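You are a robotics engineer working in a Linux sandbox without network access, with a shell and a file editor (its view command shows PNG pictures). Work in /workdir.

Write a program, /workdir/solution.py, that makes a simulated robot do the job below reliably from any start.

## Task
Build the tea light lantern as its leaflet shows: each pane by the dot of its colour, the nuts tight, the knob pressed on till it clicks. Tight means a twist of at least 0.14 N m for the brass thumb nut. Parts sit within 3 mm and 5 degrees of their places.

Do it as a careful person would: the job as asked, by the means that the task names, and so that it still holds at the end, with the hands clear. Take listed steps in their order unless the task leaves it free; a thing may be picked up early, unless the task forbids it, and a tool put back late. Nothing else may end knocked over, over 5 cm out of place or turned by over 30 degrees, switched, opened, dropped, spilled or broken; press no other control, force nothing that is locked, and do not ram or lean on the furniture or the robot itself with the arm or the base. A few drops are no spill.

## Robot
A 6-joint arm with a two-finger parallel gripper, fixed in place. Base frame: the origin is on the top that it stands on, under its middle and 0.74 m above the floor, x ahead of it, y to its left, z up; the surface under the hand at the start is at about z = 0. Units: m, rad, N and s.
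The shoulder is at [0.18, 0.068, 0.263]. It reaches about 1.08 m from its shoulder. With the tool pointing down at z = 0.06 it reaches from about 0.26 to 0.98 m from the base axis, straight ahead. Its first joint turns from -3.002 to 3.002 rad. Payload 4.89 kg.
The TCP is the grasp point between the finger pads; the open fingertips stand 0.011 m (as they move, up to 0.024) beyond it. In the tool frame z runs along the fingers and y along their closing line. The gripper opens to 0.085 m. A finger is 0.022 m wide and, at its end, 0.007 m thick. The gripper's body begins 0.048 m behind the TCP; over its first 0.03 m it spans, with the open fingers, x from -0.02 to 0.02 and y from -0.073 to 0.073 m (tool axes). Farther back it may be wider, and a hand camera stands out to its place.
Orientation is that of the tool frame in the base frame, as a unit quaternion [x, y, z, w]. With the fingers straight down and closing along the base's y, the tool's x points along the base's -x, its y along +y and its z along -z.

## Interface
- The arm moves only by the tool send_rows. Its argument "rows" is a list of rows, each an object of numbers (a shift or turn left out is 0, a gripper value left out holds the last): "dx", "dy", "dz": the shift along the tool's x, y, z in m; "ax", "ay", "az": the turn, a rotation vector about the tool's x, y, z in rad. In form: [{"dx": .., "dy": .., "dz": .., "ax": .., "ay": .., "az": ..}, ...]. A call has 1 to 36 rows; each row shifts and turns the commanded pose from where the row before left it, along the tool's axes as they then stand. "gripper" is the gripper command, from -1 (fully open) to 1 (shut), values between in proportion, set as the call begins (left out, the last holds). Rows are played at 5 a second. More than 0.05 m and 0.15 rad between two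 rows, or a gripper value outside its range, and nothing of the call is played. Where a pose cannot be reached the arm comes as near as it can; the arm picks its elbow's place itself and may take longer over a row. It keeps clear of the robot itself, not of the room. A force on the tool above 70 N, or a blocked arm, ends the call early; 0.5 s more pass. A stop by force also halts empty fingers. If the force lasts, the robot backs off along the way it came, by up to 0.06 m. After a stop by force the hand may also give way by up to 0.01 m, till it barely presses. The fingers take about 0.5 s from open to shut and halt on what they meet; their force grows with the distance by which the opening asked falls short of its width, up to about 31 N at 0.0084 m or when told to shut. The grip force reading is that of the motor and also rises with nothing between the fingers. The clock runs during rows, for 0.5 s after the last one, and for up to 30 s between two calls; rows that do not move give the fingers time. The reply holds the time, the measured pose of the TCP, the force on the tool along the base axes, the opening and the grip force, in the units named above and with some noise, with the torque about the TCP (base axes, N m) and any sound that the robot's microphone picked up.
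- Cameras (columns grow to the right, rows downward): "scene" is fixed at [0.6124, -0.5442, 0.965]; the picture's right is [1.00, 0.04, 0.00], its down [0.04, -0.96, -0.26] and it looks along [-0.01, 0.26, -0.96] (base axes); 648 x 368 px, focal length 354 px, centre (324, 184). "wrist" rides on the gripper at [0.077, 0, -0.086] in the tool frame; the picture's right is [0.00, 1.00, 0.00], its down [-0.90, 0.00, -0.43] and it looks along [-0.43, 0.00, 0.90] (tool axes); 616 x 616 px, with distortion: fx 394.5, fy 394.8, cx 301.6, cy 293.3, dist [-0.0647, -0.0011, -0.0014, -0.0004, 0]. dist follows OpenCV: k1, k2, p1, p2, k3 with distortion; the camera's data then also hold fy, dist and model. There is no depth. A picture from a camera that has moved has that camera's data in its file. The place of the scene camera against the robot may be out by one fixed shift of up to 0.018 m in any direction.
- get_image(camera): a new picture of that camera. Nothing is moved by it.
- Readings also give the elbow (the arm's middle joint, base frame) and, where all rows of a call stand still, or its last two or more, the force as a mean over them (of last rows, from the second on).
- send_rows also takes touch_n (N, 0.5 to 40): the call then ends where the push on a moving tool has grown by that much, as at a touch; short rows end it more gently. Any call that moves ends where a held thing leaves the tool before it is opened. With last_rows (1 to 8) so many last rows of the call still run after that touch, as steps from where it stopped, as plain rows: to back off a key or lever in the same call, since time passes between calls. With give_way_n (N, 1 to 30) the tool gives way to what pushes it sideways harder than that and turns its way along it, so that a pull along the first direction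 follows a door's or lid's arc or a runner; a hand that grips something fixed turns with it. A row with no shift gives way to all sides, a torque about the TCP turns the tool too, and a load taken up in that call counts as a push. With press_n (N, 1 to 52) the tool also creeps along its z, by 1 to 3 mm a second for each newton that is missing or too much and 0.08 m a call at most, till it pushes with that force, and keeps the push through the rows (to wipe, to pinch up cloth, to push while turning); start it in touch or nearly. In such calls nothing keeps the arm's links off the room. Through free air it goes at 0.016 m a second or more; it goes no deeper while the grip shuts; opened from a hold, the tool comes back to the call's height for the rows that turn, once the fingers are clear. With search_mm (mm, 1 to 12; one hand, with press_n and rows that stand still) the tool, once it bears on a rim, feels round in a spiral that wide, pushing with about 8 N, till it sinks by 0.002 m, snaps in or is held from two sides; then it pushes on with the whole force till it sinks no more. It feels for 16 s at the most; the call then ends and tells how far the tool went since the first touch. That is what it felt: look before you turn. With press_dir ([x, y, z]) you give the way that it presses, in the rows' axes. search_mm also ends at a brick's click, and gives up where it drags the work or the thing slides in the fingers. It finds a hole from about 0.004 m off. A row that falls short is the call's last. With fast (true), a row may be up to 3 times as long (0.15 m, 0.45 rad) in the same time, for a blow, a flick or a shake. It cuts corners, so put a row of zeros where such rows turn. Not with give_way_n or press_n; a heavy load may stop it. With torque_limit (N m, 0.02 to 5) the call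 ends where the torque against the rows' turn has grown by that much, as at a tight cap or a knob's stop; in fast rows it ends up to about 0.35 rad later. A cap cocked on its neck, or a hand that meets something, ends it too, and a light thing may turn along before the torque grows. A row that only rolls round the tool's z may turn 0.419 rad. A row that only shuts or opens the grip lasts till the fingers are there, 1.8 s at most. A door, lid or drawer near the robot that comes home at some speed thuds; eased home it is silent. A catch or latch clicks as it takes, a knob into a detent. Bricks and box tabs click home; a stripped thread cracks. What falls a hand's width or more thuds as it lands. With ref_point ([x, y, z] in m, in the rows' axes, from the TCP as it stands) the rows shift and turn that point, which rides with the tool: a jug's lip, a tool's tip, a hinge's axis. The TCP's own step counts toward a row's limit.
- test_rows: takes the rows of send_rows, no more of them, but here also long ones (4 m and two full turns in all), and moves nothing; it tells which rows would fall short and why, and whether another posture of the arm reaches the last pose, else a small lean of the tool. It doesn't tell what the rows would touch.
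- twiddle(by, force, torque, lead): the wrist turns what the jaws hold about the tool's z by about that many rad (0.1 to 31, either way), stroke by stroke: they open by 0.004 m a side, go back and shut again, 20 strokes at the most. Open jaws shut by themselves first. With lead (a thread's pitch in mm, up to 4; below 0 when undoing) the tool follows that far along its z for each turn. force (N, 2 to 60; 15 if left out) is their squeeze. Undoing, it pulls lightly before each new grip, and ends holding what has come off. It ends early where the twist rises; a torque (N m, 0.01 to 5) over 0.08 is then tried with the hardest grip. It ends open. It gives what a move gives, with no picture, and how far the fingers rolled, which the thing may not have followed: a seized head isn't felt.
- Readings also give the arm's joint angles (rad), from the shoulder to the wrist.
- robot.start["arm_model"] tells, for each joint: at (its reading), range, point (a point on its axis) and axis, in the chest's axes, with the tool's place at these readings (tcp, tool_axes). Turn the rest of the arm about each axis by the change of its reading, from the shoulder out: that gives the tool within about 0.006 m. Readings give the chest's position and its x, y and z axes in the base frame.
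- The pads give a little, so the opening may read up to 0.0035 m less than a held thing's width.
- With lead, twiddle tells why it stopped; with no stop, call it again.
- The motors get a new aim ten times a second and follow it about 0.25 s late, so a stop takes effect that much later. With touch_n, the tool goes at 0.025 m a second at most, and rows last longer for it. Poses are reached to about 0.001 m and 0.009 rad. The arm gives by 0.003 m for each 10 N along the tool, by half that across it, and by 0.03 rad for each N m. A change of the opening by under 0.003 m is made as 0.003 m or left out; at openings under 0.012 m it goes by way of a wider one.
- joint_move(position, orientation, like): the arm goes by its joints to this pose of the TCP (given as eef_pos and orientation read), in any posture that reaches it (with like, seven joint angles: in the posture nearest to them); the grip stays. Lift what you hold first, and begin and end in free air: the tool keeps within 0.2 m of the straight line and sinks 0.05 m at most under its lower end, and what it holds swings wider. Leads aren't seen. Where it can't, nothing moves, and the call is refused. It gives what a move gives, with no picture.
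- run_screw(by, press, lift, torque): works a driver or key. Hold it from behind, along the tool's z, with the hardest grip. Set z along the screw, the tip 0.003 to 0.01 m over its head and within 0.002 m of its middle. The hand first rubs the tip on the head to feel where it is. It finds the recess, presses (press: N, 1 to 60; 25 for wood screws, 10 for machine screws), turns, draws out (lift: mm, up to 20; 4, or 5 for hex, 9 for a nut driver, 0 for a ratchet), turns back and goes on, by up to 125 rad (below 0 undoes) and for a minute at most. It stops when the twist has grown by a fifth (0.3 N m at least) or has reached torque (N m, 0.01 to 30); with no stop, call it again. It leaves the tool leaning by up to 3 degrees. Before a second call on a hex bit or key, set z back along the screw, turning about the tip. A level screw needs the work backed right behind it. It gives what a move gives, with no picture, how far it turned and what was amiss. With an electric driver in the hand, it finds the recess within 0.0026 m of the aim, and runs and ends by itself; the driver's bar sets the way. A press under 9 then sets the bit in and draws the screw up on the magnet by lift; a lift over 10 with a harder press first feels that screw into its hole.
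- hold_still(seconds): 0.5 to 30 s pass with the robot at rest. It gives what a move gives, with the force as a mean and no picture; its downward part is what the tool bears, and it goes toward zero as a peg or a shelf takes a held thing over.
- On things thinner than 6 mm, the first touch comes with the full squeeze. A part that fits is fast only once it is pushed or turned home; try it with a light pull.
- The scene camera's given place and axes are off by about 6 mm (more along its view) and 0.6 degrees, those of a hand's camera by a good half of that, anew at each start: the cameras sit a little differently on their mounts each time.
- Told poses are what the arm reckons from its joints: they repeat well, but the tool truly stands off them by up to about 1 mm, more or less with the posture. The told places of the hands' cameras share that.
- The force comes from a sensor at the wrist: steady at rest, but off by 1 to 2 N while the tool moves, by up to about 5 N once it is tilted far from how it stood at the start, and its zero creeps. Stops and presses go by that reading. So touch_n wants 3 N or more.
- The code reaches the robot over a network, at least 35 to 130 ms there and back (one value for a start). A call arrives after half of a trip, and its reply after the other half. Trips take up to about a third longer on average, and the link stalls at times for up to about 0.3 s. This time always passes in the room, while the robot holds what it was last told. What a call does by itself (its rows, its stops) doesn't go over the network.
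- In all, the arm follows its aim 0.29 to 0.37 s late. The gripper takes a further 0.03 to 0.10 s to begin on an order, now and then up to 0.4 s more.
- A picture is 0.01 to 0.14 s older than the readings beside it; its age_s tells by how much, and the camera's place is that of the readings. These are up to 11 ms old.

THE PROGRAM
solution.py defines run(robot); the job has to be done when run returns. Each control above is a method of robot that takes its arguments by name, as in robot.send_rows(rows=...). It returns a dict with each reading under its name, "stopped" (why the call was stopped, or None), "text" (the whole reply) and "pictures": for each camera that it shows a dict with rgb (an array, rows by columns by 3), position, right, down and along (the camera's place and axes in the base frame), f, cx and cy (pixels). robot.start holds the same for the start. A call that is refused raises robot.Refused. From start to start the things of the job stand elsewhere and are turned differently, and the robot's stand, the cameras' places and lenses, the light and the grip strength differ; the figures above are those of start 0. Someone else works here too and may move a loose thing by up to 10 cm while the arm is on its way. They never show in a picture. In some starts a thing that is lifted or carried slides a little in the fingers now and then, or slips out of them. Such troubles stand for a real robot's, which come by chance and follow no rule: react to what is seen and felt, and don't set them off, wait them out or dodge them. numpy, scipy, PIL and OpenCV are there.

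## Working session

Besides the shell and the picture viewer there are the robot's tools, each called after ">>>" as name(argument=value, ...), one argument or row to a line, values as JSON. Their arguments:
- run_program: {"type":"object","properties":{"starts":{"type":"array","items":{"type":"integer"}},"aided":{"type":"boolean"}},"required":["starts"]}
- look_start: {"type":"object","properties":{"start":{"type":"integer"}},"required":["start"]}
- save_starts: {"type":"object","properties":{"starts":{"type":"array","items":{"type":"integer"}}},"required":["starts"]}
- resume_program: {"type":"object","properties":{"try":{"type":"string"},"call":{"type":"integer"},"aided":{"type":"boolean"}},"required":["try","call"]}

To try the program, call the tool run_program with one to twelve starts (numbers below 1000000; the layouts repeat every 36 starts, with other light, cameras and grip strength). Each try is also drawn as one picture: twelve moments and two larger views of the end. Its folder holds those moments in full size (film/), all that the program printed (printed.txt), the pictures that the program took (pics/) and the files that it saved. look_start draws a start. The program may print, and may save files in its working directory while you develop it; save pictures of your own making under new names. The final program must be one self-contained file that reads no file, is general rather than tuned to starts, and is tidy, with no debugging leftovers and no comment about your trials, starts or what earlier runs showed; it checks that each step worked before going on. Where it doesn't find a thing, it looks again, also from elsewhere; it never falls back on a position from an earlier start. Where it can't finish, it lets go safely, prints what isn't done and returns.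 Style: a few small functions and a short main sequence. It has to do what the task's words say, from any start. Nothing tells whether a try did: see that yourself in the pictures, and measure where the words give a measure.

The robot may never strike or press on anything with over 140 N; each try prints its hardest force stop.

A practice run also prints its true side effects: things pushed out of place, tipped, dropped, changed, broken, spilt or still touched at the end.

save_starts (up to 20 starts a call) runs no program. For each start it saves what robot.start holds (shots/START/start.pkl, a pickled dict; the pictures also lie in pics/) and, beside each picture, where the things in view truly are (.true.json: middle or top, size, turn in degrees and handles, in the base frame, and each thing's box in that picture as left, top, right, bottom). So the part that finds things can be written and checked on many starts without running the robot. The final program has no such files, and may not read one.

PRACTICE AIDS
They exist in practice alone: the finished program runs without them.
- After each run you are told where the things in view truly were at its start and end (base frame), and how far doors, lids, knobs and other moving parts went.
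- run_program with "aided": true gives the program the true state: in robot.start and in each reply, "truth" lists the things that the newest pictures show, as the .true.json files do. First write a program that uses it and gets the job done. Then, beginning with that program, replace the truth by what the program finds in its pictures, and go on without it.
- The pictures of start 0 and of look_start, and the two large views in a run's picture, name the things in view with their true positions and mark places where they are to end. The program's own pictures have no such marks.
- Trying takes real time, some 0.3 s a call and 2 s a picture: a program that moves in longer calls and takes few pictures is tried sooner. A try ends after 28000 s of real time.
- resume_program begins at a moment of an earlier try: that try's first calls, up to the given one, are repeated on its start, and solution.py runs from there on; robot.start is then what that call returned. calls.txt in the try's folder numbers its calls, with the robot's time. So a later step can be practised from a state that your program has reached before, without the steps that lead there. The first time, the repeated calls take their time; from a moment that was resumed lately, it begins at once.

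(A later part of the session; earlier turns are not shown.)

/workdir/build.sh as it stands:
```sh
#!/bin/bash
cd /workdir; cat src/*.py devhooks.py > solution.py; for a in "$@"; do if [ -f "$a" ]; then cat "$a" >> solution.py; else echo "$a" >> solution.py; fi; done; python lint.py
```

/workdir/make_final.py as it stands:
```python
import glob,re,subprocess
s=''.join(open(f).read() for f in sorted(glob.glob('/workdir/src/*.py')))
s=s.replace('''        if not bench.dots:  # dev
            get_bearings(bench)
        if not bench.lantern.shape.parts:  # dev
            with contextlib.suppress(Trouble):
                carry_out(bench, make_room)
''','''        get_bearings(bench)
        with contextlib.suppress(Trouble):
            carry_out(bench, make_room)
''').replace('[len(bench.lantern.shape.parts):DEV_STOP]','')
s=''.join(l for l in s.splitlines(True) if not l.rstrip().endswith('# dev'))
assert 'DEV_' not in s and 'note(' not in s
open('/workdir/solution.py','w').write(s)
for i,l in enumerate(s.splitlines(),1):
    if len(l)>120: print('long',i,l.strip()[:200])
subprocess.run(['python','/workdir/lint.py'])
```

```bash
cd /workdir && sed -n 255,360p runs/048_start122/log.txt | cut -c1-260; grep -n "hold_still" -B1 runs/048_start122/calls.txt | tail -5 | cut -c1-150; ./build.sh "DEV_RESUME='/workdir/runs/048_start122/cp_13.pkl'"
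```

```text
 649   left [0.75 -0.57 0.00] 0.59 True
 649 CHECKPOINT 12 real 645.05 cpu 35.01 MB 276
 649 grasp nut 0 [147.4 -466.9 29.0] posture [-1.67 0.11 456.2] lean 0.00 way 3 opening 40 hold x 0.00
 653   see nut [-0.01 0.34 0.00] [0.00 0.00 -0.00] 0.51 1.00
 665   see nut [0.08 -0.12 0.00] [0.00 0.00 -0.00] 0.44 1.00
 666   closed 22 17.00 21.20 18.20
 666   hold moved [-0.04 1.21 0.00] [-0.05 -0.18 0.00] 0.35
 668   seat [48.0 48.0 111.0] -74.95
 670     stop [149.9 -480.2 168.9] gap 15.10 stopped in row 4: the held thing left the tool; the commanded pose is now the measured one 
 670 SLIP nut at [1.11 -13.7 139.8] 17.00 15.10 0.10
 670 TROUBLE the nut slipped out of the fingers
 670 topped in row 4: the held thing left the tool; the commanded pose is now the measured one
 677 candidates nut t70 [  89. -771.   20.] 0.50; nut t90 [  91. -769.   20.] 0.44; nut t70 [ 223. -557.    0.] 0.44; nut t0 [ 222. -557.    0.] 0.43; nut t90 [ 223. -557.    0.] 0.42; nut t0 [  88. -773.   20.] 0.42; nut t180 [  88. -773.   20.] 0.41; nut t18
 699 candidates
 712 candidates nut t70 [ 221. -560.    0.] 0.51; nut t90 [ 224. -554.    0.] 0.33; nut t180 [ 224. -559.    0.] 0.31; nut t0 [ 223. -559.    0.] 0.27; nut t180 [ 223. -556.    6.] 0.26; nut t0 [ 219. -560.    6.] 0.25;
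 712 accept nut 70 [221.4 -559.8 0.00] -156.82 0.51
 712 grasp nut 0 [200.2 -778.4 29.0] posture [-1.56 -1.30 132.5] lean 0.00 way 3 opening 40 hold x 0.00
 721   see nut [1.06 0.03 0.00] [0.00 0.00 0.00] 0.51 1.00
 728   see nut [0.37 -0.07 0.00] [0.00 0.00 0.00] 0.47 1.00
 730   closed 22 17.00 21.60 21.40
 730   hold moved [0.08 0.28 0.00] [0.07 -0.02 -0.00] 0.37
 731   seat [48.0 48.0 111.0] -164.86
 733     stop [197.0 -757.5 169.3] gap 14.70 stopped in row 5: the held thing left the tool; the commanded pose is now the measured one 
 733 SLIP nut at [-4.21 20.4 140.2] 17.00 14.70 0.10
 733 TROUBLE the nut slipped out of the fingers
 733 topped in row 5: the held thing left the tool; the commanded pose is now the measured one
 742   see nut [0.81 -0.27 0.00] [0.00 0.00 0.00] 0.65 1.00
 742   see nut [0.32 -0.08 0.00] [0.00 0.00 0.00] 0.62 1.00
 742   see knob [0.48 -0.00 0.00] [0.00 0.00 0.00] 0.45 1.00
 742 candidates nut t180 [ 202. -730.    0.] 0.65; nut t180 [ 200. -729.   20.] 0.54; nut t0 [ 202. -730.    0.] 0.51; nut t0 [ 200. -731.   20.] 0.41; nut t70 [ 202. -732.    0.] 0.33; nut t70 [ 200. -731.   20.] 0.32;
 770 candidates nut t180 [ 202. -730.    0.] 0.66; nut t180 [ 202. -729.    6.] 0.52; nut t0 [ 202. -729.    0.] 0.51; nut t0 [ 204. -729.    6.] 0.39; nut t70 [ 199. -729.    0.] 0.37; nut t70 [ 201. -731.    6.] 0.35; nut t180 [ 207. -728.   12.] 0.33; nut t
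 770 accept nut 180 [202.2 -729.5 0.00] 0.00 0.66
 770 grasp nut 0 [88.8 -791.5 29.0] posture [-1.70 -0.13 131.4] lean 0.00 way 3 opening 40 hold x 0.00
 786   see nut [0.26 -0.41 0.00] [0.00 0.00 0.00] 0.49 1.00
 794   see nut [0.21 0.16 0.00] [0.00 0.00 0.00] 0.45 1.00
 795   closed 22 17.00 21.60 18.20
 795   hold moved [0.11 -0.08 -0.00] [0.00 0.01 0.00] 0.33
 797   seat [48.0 48.0 111.0] -89.92
 798     stop [100.7 -759.6 168.4] gap 16.40 stopped in row 5: the held thing left the tool; the commanded pose is now the measured one 
 798 SLIP nut at [11.6 31.9 139.2] 17.00 16.40 0.10
 798 TROUBLE the nut slipped out of the fingers
 798 topped in row 5: the held thing left the tool; the commanded pose is now the measured one
 806   see nut [-0.07 -0.74 0.00] [0.00 0.00 0.00] 0.64 0.99
 806 candidates nut t180 [  49. -769.    0.] 0.63; nut t0 [  50. -768.    0.] 0.57; nut t180 [  54. -765.   20.] 0.55; nut t0 [ 320. -806.   20.] 0.49; nut t0 [  56. -765.   20.] 0.47; nut t70 [ 319. -806.   20.] 0.44; nut t70 [  50. -769.    0.] 0.42; nut t18
 830 candidates nut t180 [  50. -769.    0.] 0.65; nut t180 [  50. -768.    6.] 0.49; nut t0 [  50. -768.    0.] 0.48; nut t0 [  51. -770.    6.] 0.43; nut t70 [  53. -770.    0.] 0.35; nut t70 [  49. -769.    6.] 0.35; nut t180 [  55. -769.   12.] 0.33; nut t
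 830 accept nut 180 [49.6 -768.6 0.00] 0.00 0.65
 830 grasp nut 0 [331.1 -812.5 29.0] posture [-1.41 -0.10 66.0] lean 0.00 way 3 opening 40 hold x 0.00
 837   see nut [0.52 0.71 0.00] [0.00 0.00 0.00] 0.52 1.00
 844   see nut [-0.21 -0.09 0.00] [0.00 0.00 0.00] 0.46 1.00
 846   closed 22 17.00 22.10 21.50
 846   hold moved [-0.13 0.95 -0.00] [0.00 -0.00 0.00] 0.32
 848   seat [48.0 48.0 111.0] -104.87
 851   hold [-0.15 -0.03 -0.04] [0.01 -0.57 -0.00] 0.71 gap 22.10
 851   lantern [0.20 0.33 0.00] 0.03 0.47
 854   hold [-0.14 -0.00 -0.02] [0.01 -0.54 0.00] 0.71 gap 22.10
 854   lantern [0.15 0.41 0.00] 0.04 0.49
 855   miss [0.20 0.19 -0.09] 0
 857   lower 112.00 True foot [48.2 48.0 112.3] [0.70 -0.20 0.50]
 857   lower 117.00 True foot [48.2 48.0 112.3] [0.70 -0.20 0.50]
 859     stop [161.7 -587.1 139.8] gap 22.10 stopped in row 7: the force on the tool changed by as much as was asked; the commanded pose now lies on the ro 
 859   lower 105.00 False foot [48.3 48.3 110.4] [0.90 0.00 0.50]
 862   started 110.09 2.29 (-0.30 0.60 3.30)
 864     stop [161.7 -587.3 139.5] gap 22.10 stopped in row 7: the force on the tool changed by as much as was asked; the commanded pose now lies on the ro 
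 929   twiddle 20.53 106.99 None 
 988   twiddle 36.23 103.39 None 
1010   twiddle 37.63 103.00 the twist at the wrist rose to the torque asked for 
1014   left [1.41 -0.47 0.00] 0.50 True
1014 CHECKPOINT 13 real 1198.13 cpu 98.88 MB 276
1014 TROUBLE the nut is out of reach
1024   see nut [-0.18 0.25 0.00] [0.00 0.00 0.85] 0.35 1.00
1024 candidates
1024 TROUBLE the nut is out of reach
1034   see nut [0.17 -0.16 0.00] [0.00 0.00 0.02] 0.36 1.00
1034   see nut [-8.00 -8.00 0.00] [0.00 0.00 0.00] 0.00 0.00
1034 candidates nut t0 [  59. -752.   20.] 0.52; nut t180 [  57. -755.   20.] 0.51; nut t70 [  57. -752.   20.] 0.47; nut t90 [  57. -753.   20.] 0.40; nut t70 [ 193. -659.  105.] 0.32;
1062 candidates
1074 candidates nut t180 [ 201. -729.    0.] 0.57; nut t180 [ 199. -728.    6.] 0.56; nut t180 [ 197. -726.   12.] 0.52; nut t70 [ 204. -729.    0.] 0.44; nut t90 [ 208. -732.    0.] 0.31;
1074 accept nut 180 [201.2 -729.2 0.00] 0.00 0.57
1074 TROUBLE the nut is out of reach
1094   see nut [-0.39 0.35 0.00] [0.00 0.00 -1.78] 0.35 0.88
1094   see nut [0.63 -1.31 0.00] [0.00 0.00 0.00] 0.42 0.26
1094 candidates nut t70 [  59. -757.   20.] 0.48; nut t90 [  59. -757.   20.] 0.35;
1122 candidates
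1129 TROUBLE the nut is out of reach
1138   see cowl [0.47 0.20 0.00] [0.00 0.00 0.00] 0.66 0.97
1138   see knob [-0.21 0.18 0.00] [0.00 0.00 0.00] 0.51 1.00
1138   see nut [-0.38 -0.29 0.00] [0.00 0.00 4.21] 0.31 0.44
1138 candidates nut t180 [ 202. -730.    0.] 0.58; nut t180 [ 205. -724.   20.] 0.43; nut t70 [ 199. -728.    0.] 0.43; nut t0 [ 202. -727.    0.] 0.40; nut t0 [ 204. -723.   20.] 0.39; nut t70 [ 202. -727.   20.] 0.36; nut t70 [  61. -761.   20.] 0.35; nut t7
1163 candidates nut t180 [ 202. -730.    0.] 0.69; nut t180 [ 202. -729.    6.] 0.52; nut t0 [ 202. -729.    0.] 0.52; nut t0 [ 204. -729.    6.] 0.41; nut t70 [ 200. -729.    0.] 0.37; nut t180 [ 204. -729.   12.] 0.35; nut t70 [ 201. -731.    6.] 0.34; nut t
1163 accept nut 180 [202.2 -729.5 0.00] 0.00 0.69
1163 TROUBLE the nut is out of reach
1182   see knob [0.21 -0.33 0.00] [0.00 0.00 0.00] 0.47 1.00
1182   see nut [-0.02 -0.21 0.00] [0.00 0.00 0.00] 0.66 0.96
1182 candidates
1182 TROUBLE the nut is out of reach
1191   see knob [0.07 0.32 0.00] [0.00 0.00 0.00] 0.48 0.99
1191   see nut [0.08 0.30 0.00] [0.00 0.00 0.00] 0.66 0.94
1191 candidates
1191 TROUBLE the nut is out of reach
488-488 648.7 s get_image
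489:489 649.8 s hold_still
--
632-632 1014.2 s get_image
633:633 1015.4 s hold_still
unused []
```

>>> resume_program(
  try="048_start122",
  call=632,
)

```text
start 122: the program ran to its end; ended at 2195 s after 479 calls; force stops 0; side effects: none; picture: runs/049_start122/film.png
truly, at the start (base frame, m): slate lantern base middle [0.203, -0.642, 0.056], turned -98.0 degrees; cork coaster middle [0.025, -0.41, 0.007], turned 113.0 degrees; tea light holder middle [0.016, -0.705, 0.007], turned 61.0 degrees; white tea light middle [0.33, -0.534, 0.014], turned -92.0 degrees; grooved post middle [0.265, -0.327, 0.039], turned -76.0 degrees; grooved post middle [0.198, -0.312, 0.039], turned -83.0 degrees; grooved post middle [0.065, -0.581, 0.039], turned 151.0 degrees; grooved post middle [0.002, -0.562, 0.039], turned 158.0 degrees; red pane middle [0.107, -0.894, 0.042], turned -84.0 degrees; yellow pane middle [0.024, -0.903, 0.042], turned -84.0 degrees; blue pane middle [0.064, -0.898, 0.042], turned -84.0 degrees; top frame middle [0.346, -0.427, 0.017], turned -85.0 degrees; copper vent cowl middle [0.364, -0.638, 0.025], turned -108.0 degrees; brass thumb nut middle [0.09, -0.792, 0.009], turned 140.0 degrees; brass thumb nut middle [0.201, -0.778, 0.009], turned -99.0 degrees; brass thumb nut middle [0.302, -0.91, 0.009], turned -150.0 degrees
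truly, at the end (base frame, m): slate lantern base middle [0.204, -0.64, 0.056], turned -97.0 degrees; grooved post middle [0.258, -0.598, 0.056], turned -7.0 degrees; grooved post middle [0.162, -0.586, 0.056], turned 83.0 degrees; grooved post middle [0.15, -0.681, 0.056], turned 172.0 degrees; red pane middle [0.156, -0.633, 0.057], turned -97.0 degrees; blue pane middle [0.208, -0.592, 0.057], turned -7.0 degrees; top frame middle [0.204, -0.64, 0.1], turned -97.0 degrees; copper vent cowl middle [0.203, -0.64, 0.123], turned -146.0 degrees; brass thumb nut middle [0.257, -0.598, 0.114], turned -101.0 degrees; brass thumb nut middle [0.15, -0.681, 0.114], turned -155.0 degrees; brass thumb nut middle [0.245, -0.693, 0.114], turned 20.0 degrees; brass thumb nut middle [0.162, -0.586, 0.114], turned -149.0 degrees; wooden knob middle [0.203, -0.64, 0.153], turned -134.0 degrees; lantern leaflet middle [0.53, -0.675, 0.133], turned -88.0 degrees; frame rest middle [0.346, -0.423, 0.006], turned -87.0 degrees; pane rack middle [0.086, -0.896, 0.01], turned -84.0 degrees
The lantern is built.
```

```bash
cd /workdir && grep -n "grasp\|TROUBLE\|touch down\|accept\|CHECK\|closed" runs/049_start122/log.txt | cut -c1-200
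```

```text
2:1014 CHECKPOINT 13 real 1072.96 cpu 2.12 MB 206
3:1014 grasp nut 70 [219.0 -542.9 28.1] posture [-1.55 -0.11 464.9] lean 30.00 way 3 opening 31 hold x -0.70
6:1037   closed 22 17.00 18.10 2.20
8:1038 touch down nut 70 [189.8 -419.0 0.00] lean 29.72
15:1070 accept nut 90 [186.3 -417.9 0.00] -156.73 0.58
16:1070 grasp nut 90 [175.2 -422.6 27.8] posture [-1.85 0.81 454.8] lean 30.00 way 3 opening 40 hold x -3.50
19:1089   closed 22 17.00 21.20 17.90
21:1091 touch down nut 15 [111.8 -446.2 0.00] lean 44.84
28:1125 accept nut 0 [115.2 -445.5 0.00] 0.00 0.68
29:1125 grasp nut 0 [115.2 -445.5 29.0] posture [-1.75 0.08 483.5] lean 0.00 way 3 opening 40 hold x 0.00
32:1141   closed 22 17.00 21.20 18.30
50:1314 CHECKPOINT 14 real 1510.39 cpu 23.35 MB 230
51:1314 grasp nut 180 [199.3 -740.5 27.4] posture [-1.61 0.18 19.7] lean 36.00 way 3 opening 40 hold x -7.51
54:1334   closed 22 17.00 21.20 18.50
56:1336 touch down nut 100 [96.6 -511.0 0.00] lean 43.99
63:1371 accept nut 70 [100.7 -507.4 0.00] -125.30 0.50
64:1371 grasp nut 70 [93.7 -517.2 28.1] posture [-1.85 0.30 297.0] lean 30.00 way 3 opening 40 hold x -3.63
67:1389   closed 22 17.00 21.20 21.80
69:1391 touch down nut 0 [91.0 -481.5 0.00] lean 39.97
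76:1423 accept nut 0 [91.3 -483.1 0.00] 0.00 0.68
77:1423 grasp nut 0 [91.3 -483.1 29.0] posture [-1.79 0.05 446.7] lean 0.00 way 3 opening 40 hold x -0.00
80:1439   closed 22 17.00 22.10 22.00
98:1609 CHECKPOINT 15 real 1976.75 cpu 49.38 MB 234
99:1609 grasp nut 180 [49.6 -756.1 26.7] posture [-1.82 -0.18 293.7] lean 42.00 way 3 opening 40 hold x 8.53
102:1636   closed 22 17.00 21.60 19.10
104:1637 touch down nut 90 [97.1 -510.9 0.00] lean 47.97
111:1674 accept nut 90 [99.5 -511.7 0.00] 54.26 0.55
112:1674 grasp nut 90 [108.9 -498.7 26.7] posture [-1.55 0.51 500.6] lean 42.00 way 3 opening 40 hold x 5.93
115:1696   closed 22 17.00 21.20 18.30
117:1697 touch down nut 0 [91.5 -481.4 0.00] lean 48.12
120:1707 TROUBLE the nut slipped out of the fingers
124:1739 accept nut 180 [325.4 -489.2 0.00] 0.00 0.70
125:1739 grasp nut 180 [327.6 -497.4 27.8] posture [-1.32 -0.01 228.2] lean 30.00 way 3 opening 40 hold x -6.53
128:1767   closed 22 17.00 22.10 21.60
130:1769 touch down nut 105 [229.6 -432.9 0.00] lean 44.89
137:1804 accept nut 70 [235.7 -427.1 0.00] -153.56 0.63
138:1804 grasp nut 70 [224.9 -432.4 28.1] posture [-1.73 0.88 435.8] lean 30.00 way 3 opening 40 hold x -3.63
141:1824   closed 22 17.00 21.20 21.60
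143:1825 touch down nut 0 [243.7 -459.4 0.00] lean 39.64
146:1830 TROUBLE the nut slipped out of the fingers
150:1865 accept nut 70 [158.7 -395.4 0.00] 161.86 0.66
151:1865 grasp nut 70 [154.0 -393.9 30.7] posture [-1.81 -1.49 555.3] lean 12.00 way 3 opening 40 hold x 1.51
154:1882   closed 22 17.00 21.20 18.70
156:1884 touch down nut 5 [130.3 -409.8 0.00] lean 53.09
163:1917 accept nut 0 [130.5 -409.6 0.00] 0.00 0.68
164:1917 grasp nut 0 [130.5 -409.6 29.0] posture [-1.73 0.89 518.5] lean 0.00 way 3 opening 40 hold x -0.00
167:1934   closed 22 17.00 21.20 21.30
185:2105 CHECKPOINT 16 real 2643.59 cpu 145.69 MB 253
186:2105 grasp cowl 0 [363.7 -639.1 48.0] posture [-1.32 -0.27 216.6] lean 0.00 way 3 opening 46 hold x 0.00
189:2124   closed 28 23.00 27.90 20.90
202:2144 CHECKPOINT 17 real 2682.49 cpu 153.22 MB 253
203:2144 grasp knob 0 [318.5 -756.3 32.0] posture [-1.41 0.16 123.9] lean 0.00 way 3 opening 42 hold x 0.00
206:2158   closed 24 19.00 23.90 18.70
222:2193 CHECKPOINT 18 real 2741.65 cpu 155.29 MB 253
```

View /workdir/runs/049_start122/film.png

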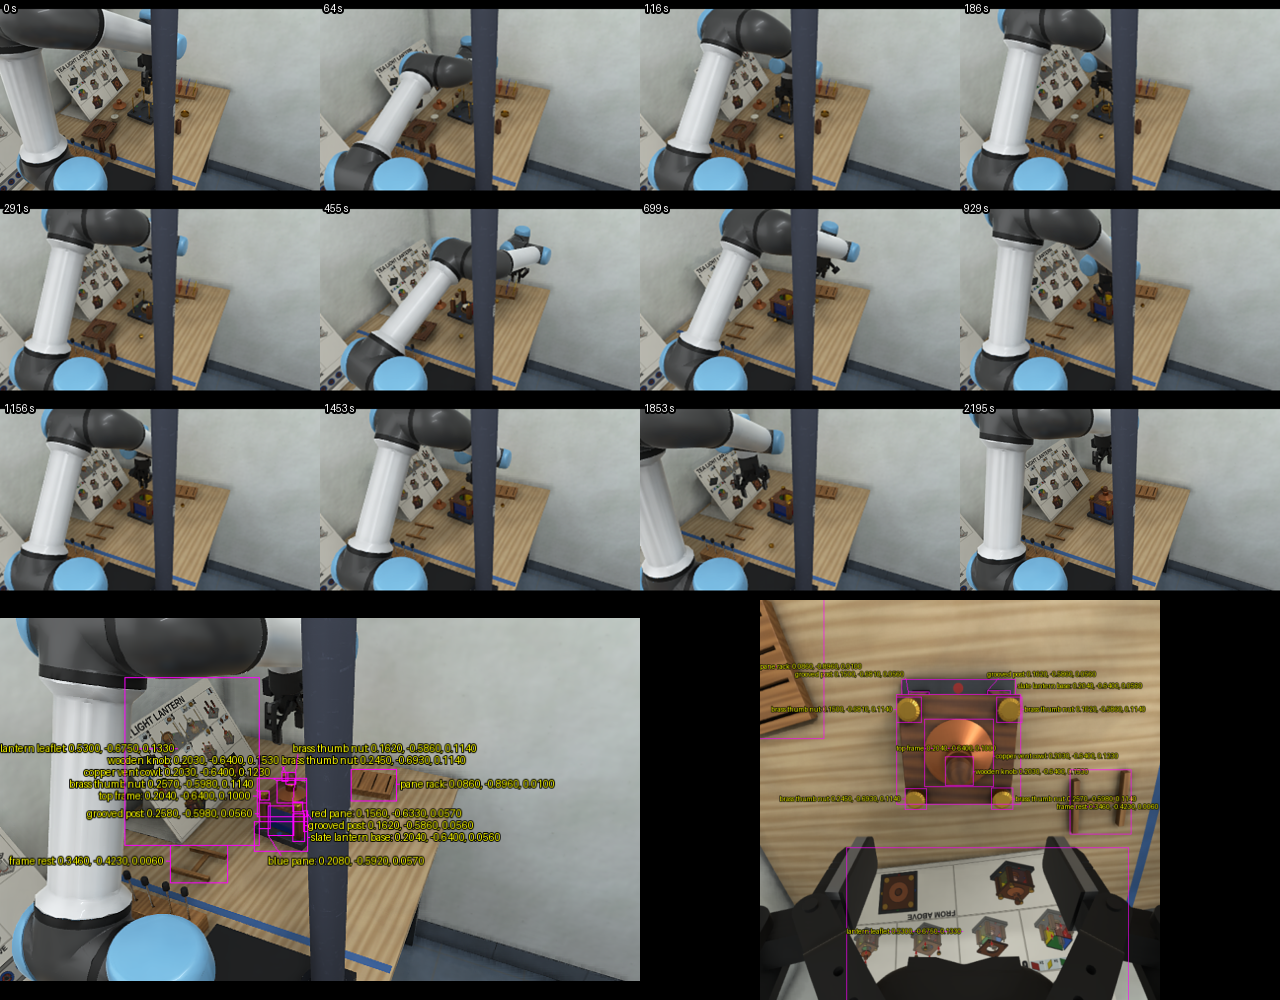

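```bash
cd /workdir && grep -n "CHECKPOINT\|squared up\|TROUBLE" runs/048_start114/log.txt | cut -c1-160; grep -n "hold_still" -B1 runs/048_start114/calls.txt | grep -v "^--" | cut -c1-60 | head -40
```

```text
45:  87 CHECKPOINT 0 real 121.39 cpu 17.83 MB 276
64: 137 CHECKPOINT 1 real 167.58 cpu 20.58 MB 276
83: 186 CHECKPOINT 2 real 205.50 cpu 22.35 MB 276
100: 226 CHECKPOINT 3 real 240.25 cpu 24.06 MB 276
117: 272 CHECKPOINT 4 real 280.63 cpu 25.62 MB 276
134: 318 CHECKPOINT 5 real 319.21 cpu 27.06 MB 276
151: 369 CHECKPOINT 6 real 366.30 cpu 28.72 MB 276
175: 544 CHECKPOINT 7 real 542.33 cpu 99.39 MB 327
186: 584   squared up [-0.16 -0.00 65.0] 0.01 1
199: 623 CHECKPOINT 8 real 618.29 cpu 103.15 MB 327
210: 669   squared up [0.50 0.00 64.8] 0.02 1
223: 704 CHECKPOINT 9 real 686.80 cpu 106.84 MB 327
234: 747   squared up [1.14 0.00 64.9] 0.02 1
247: 784 CHECKPOINT 10 real 758.36 cpu 110.26 MB 327
258: 829   squared up [-13.4 0.00 65.2] 0.03 1
263: 843 TROUBLE the blue pane met something over the lantern
270: 860   squared up [12.7 -0.00 65.0] 0.03 1
275: 869 TROUBLE the blue pane met something over the lantern
282: 888   squared up [-12.2 -0.00 65.0] 0.03 1
287: 896 TROUBLE the blue pane met something over the lantern
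294: 912   squared up [13.8 -0.00 65.0] 0.03 1
299: 922 TROUBLE the blue pane met something over the lantern
306: 940   squared up [-14.1 -0.00 65.1] 0.03 1
311: 948 TROUBLE the blue pane met something over the lantern
318: 966   squared up [14.2 0.00 64.8] 0.03 1
323: 975 TROUBLE the blue pane met something over the lantern
330: 991   squared up [8.00 0.00 64.8] 0.02 1
343:1029 CHECKPOINT 11 real 986.00 cpu 119.24 MB 327
360:1066 CHECKPOINT 12 real 1021.76 cpu 121.32 MB 327
382:1244 CHECKPOINT 13 real 1390.80 cpu 122.98 MB 327
403:1420 CHECKPOINT 14 real 1638.37 cpu 124.44 MB 327
424:1596 CHECKPOINT 15 real 1930.80 cpu 126.00 MB 327
445:1774 CHECKPOINT 16 real 2220.58 cpu 128.07 MB 327
462:1810 CHECKPOINT 17 real 2258.47 cpu 132.57 MB 327
481:1861 CHECKPOINT 18 real 2323.11 cpu 134.61 MB 327
58-58 87.0 s send_rows
59:59 88.3 s hold_still
96-96 137.2 s get_image
97:97 138.4 s hold_still
134-134 185.9 s get_image
135:135 187.1 s hold_still
166-166 226.1 s get_image
167:167 227.3 s hold_still
200-200 272.2 s get_image
201:201 273.4 s hold_still
236-236 317.8 s get_image
237:237 319.1 s hold_still
274-274 369.2 s get_image
275:275 370.5 s hold_still
367-367 544.2 s get_image
368:368 545.5 s hold_still
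419-419 622.9 s get_image
420:420 624.1 s hold_still
479-479 704.0 s get_image
480:480 705.3 s hold_still
531-531 784.2 s get_image
532:532 785.4 s hold_still
718-718 1028.7 s get_image
719:719 1029.9 s hold_still
749-749 1065.6 s get_image
750:750 1066.8 s hold_still
783-783 1244.0 s get_image
784:784 1245.2 s hold_still
816-816 1420.5 s get_image
817:817 1421.7 s hold_still
849-849 1596.2 s get_image
850:850 1597.4 s hold_still
886-886 1774.5 s get_image
887:887 1775.7 s hold_still
914-914 1810.6 s get_image
915:915 1811.8 s hold_still
955-955 1861.3 s get_image
956:956 1862.4 s hold_still
```

```bash
cd /workdir && ./build.sh "DEV_RESUME='/workdir/runs/048_start114/cp_07.pkl'" "DEV_STOP=11"
```

```text
unused []
```

>>> resume_program(
  try="048_start114",
  call=367,
)

```text
start 114: the program ran to its end; ended at 877 s after 240 calls; force stops 0; side effects: none; picture: runs/050_start114/film.png
truly, at the start (base frame, m): slate lantern base middle [0.619, -0.477, 0.056], turned 37.0 degrees; cork coaster middle [0.393, -0.232, 0.007], turned -33.0 degrees; tea light holder middle [0.448, -0.321, 0.007], turned -179.0 degrees; white tea light middle [0.776, -0.251, 0.014], turned -51.0 degrees; grooved post middle [0.494, -0.278, 0.039], turned 7.0 degrees; grooved post middle [0.384, -0.41, 0.039], turned 29.0 degrees; grooved post middle [0.732, -0.165, 0.039], turned -153.0 degrees; grooved post middle [0.518, -0.403, 0.039], turned -170.0 degrees; red pane middle [0.892, -0.586, 0.042], turned -49.0 degrees; yellow pane middle [0.829, -0.641, 0.042], turned -49.0 degrees; green pane middle [0.922, -0.56, 0.042], turned -49.0 degrees; blue pane middle [0.859, -0.615, 0.042], turned -49.0 degrees; top frame middle [0.588, -0.168,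 0.017], turned -49.0 degrees; copper vent cowl middle [0.714, -0.331, 0.025], turned -9.0 degrees; brass thumb nut middle [0.773, -0.537, 0.009], turned 70.0 degrees; brass thumb nut middle [0.744, -0.442, 0.009], turned -84.0 degrees
truly, at the end (base frame, m): slate lantern base middle [0.619, -0.477, 0.056], turned 37.0 degrees; cork coaster middle [0.62, -0.477, 0.023], turned -41.0 degrees; tea light holder middle [0.619, -0.477, 0.032], turned -127.0 degrees; white tea light middle [0.619, -0.476, 0.042], turned -104.0 degrees; grooved post middle [0.611, -0.544, 0.056], turned -143.0 degrees; grooved post middle [0.553, -0.468, 0.056], turned 127.0 degrees; grooved post middle [0.687, -0.486, 0.056], turned -52.0 degrees; grooved post middle [0.629, -0.41, 0.056], turned 38.0 degrees; red pane middle [0.649, -0.516, 0.057], turned 37.0 degrees; yellow pane middle [0.658, -0.449, 0.057], turned -53.0 degrees; green pane middle [0.591, -0.44, 0.057], turned 37.0 degrees; blue pane middle [0.582, -0.506, 0.057], turned -52.0 degrees; copper vent cowl middle [0.714, -0.331, 0.025], turned -9.0 degrees; brass thumb nut middle [0.773, -0.537, 0.009], turned 70.0 degrees; brass thumb nut middle [0.418, -0.523, 0.009], turned -45.0 degrees; brass thumb nut middle [0.82, -0.289, 0.009], turned -175.0 degrees
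The lantern is built.
```

```bash
cd /workdir && grep -n "CHECKPOINT\|squared up\|TROUBLE\|lower\|top " runs/050_start114/log.txt | cut -c1-160; python make_final.py; wc solution.py; cp solution.py old/solution_v50.py; mkdir -p old/v50; cp src/*.py old/v50/; df -h /workdir | tail -1
```

```text
2: 544 CHECKPOINT 7 real 298.54 cpu 1.92 MB 202
8: 573   lower 30.00 True foot [22.9 189.7 30.8] [-0.20 -0.10 0.30]
10: 581   lower 6.00 True foot [22.7 189.9 6.19] [-0.10 0.10 0.00]
11: 584     stop [499.8 -318.3 62.4] gap 2.70 stopped in row 11: the force on the tool changed by as much as was asked; the commanded pose now lies on the r 
12: 584   lower -12.00 False foot [22.6 189.5 -1.71] [-1.10 0.10 0.90]
13: 589   squared up [0.67 -0.00 65.4]
19: 605   lower 91 True foot [-0.39 -48.1 91.3] [0.00 -0.20 -0.20]
20: 610   lower 26.50 True foot [-0.64 -48.8 26.0] [0.00 0.10 0.30]
21: 613     stop [649.7 -516.0 86.2] gap 2.70 stopped in row 11: the force on the tool changed by as much as was asked; the commanded pose now lies on the r 
22: 613   lower 14.50 False foot [-0.60 -48.7 19.9] [-0.10 0.30 0.40]
23: 624     stop [647.2 -512.7 117.7] gap 0.00 stopped in row 9: the force on the tool changed by as much as was asked; the commanded pose now lies on the ro 
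24: 624   top 0.29
26: 626 CHECKPOINT 8 real 370.21 cpu 5.87 MB 206
32: 658   lower 30.00 True foot [21.4 189.8 29.8] [-0.40 0.90 0.60]
34: 662   lower 6.00 True foot [23.7 189.7 5.84] [-0.20 0.40 0.20]
35: 664     stop [507.4 -302.0 62.8] gap 2.70 stopped in row 11: the force on the tool changed by as much as was asked; the commanded pose now lies on the r 
36: 664   lower -12.00 False foot [23.6 189.5 -1.92] [-0.30 1.10 1.60]
37: 670   squared up [-0.01 -0.00 65.6]
43: 689   lower 91 True foot [47.2 0.05 90.3] [0.50 0.00 -0.20]
44: 694   lower 26.50 True foot [47.1 -0.17 26.1] [0.00 0.00 -0.20]
45: 696     stop [658.2 -448.8 86.4] gap 2.70 stopped in row 10: the force on the tool changed by as much as was asked; the commanded pose now lies on the r 
46: 696   lower 14.50 False foot [47.3 -0.80 19.9] [-0.50 -0.10 0.90]
47: 708     stop [661.5 -445.0 117.3] gap 0.00 stopped in row 8: the force on the tool changed by as much as was asked; the commanded pose now lies on the ro 
48: 708   top -0.11
50: 710 CHECKPOINT 9 real 442.02 cpu 9.62 MB 207
56: 740   lower 30.00 True foot [25.5 189.6 31.1] [-0.30 -0.20 -0.40]
58: 744   lower 6.00 True foot [23.9 189.4 6.78] [-1.00 -0.30 -0.10]
59: 747     stop [500.9 -317.5 63.3] gap 2.70 stopped in row 11: the force on the tool changed by as much as was asked; the commanded pose now lies on the r 
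60: 747   lower -12.00 False foot [23.8 189.5 -1.72] [-1.00 -0.30 0.70]
61: 752   squared up [-0.38 0.00 64.6]
67: 764   lower 91 True foot [0.04 47.5 90.5] [-0.80 -0.20 -0.10]
68: 769   lower 26.50 True foot [-0.20 47.2 26.1] [0.00 -0.20 0.00]
69: 772     stop [590.6 -439.8 85.5] gap 2.70 stopped in row 11: the force on the tool changed by as much as was asked; the commanded pose now lies on the r 
70: 772   lower 14.50 False foot [-0.18 47.3 20.0] [-0.20 -0.20 0.30]
71: 783     stop [589.5 -435.9 117.9] gap 0.00 stopped in row 8: the force on the tool changed by as much as was asked; the commanded pose now lies on the ro 
72: 783   top 0.49
74: 785 CHECKPOINT 10 real 509.29 cpu 12.92 MB 207
80: 820   lower 30.00 True foot [23.6 190.8 30.3] [-0.10 -0.50 -0.20]
82: 825   lower 6.00 True foot [23.9 190.0 6.42] [-0.20 -0.70 -0.40]
83: 828     stop [549.0 -305.5 62.0] gap 2.70 stopped in row 12: the force on the tool changed by as much as was asked; the commanded pose now lies on the r 
84: 828   lower -12.00 False foot [24.1 189.7 -2.34] [-0.30 -0.90 0.40]
85: 833   squared up [10.5 0.00 65.7]
91: 853   lower 91 True foot [-47.8 0.69 91.6] [0.20 0.10 0.40]
92: 858   lower 26.50 True foot [-48.1 0.07 27.0] [0.30 -0.20 -0.10]
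93: 861     stop [588.4 -514.7 86.8] gap 2.70 stopped in row 11: the force on the tool changed by as much as was asked; the commanded pose now lies on the r 
94: 861   lower 14.50 False foot [-48.3 -0.03 20.2] [-0.30 0.00 1.00]
95: 872     stop [585.5 -504.1 118.0] gap 0.00 stopped in row 8: the force on the tool changed by as much as was asked; the commanded pose now lies on the ro 
96: 872   top 0.59
98: 874 CHECKPOINT 11 real 581.68 cpu 16.47 MB 207
unused []
 1761 10744 85730 solution.py
/dev/vda        252G  3.2G   79G   4% /
```

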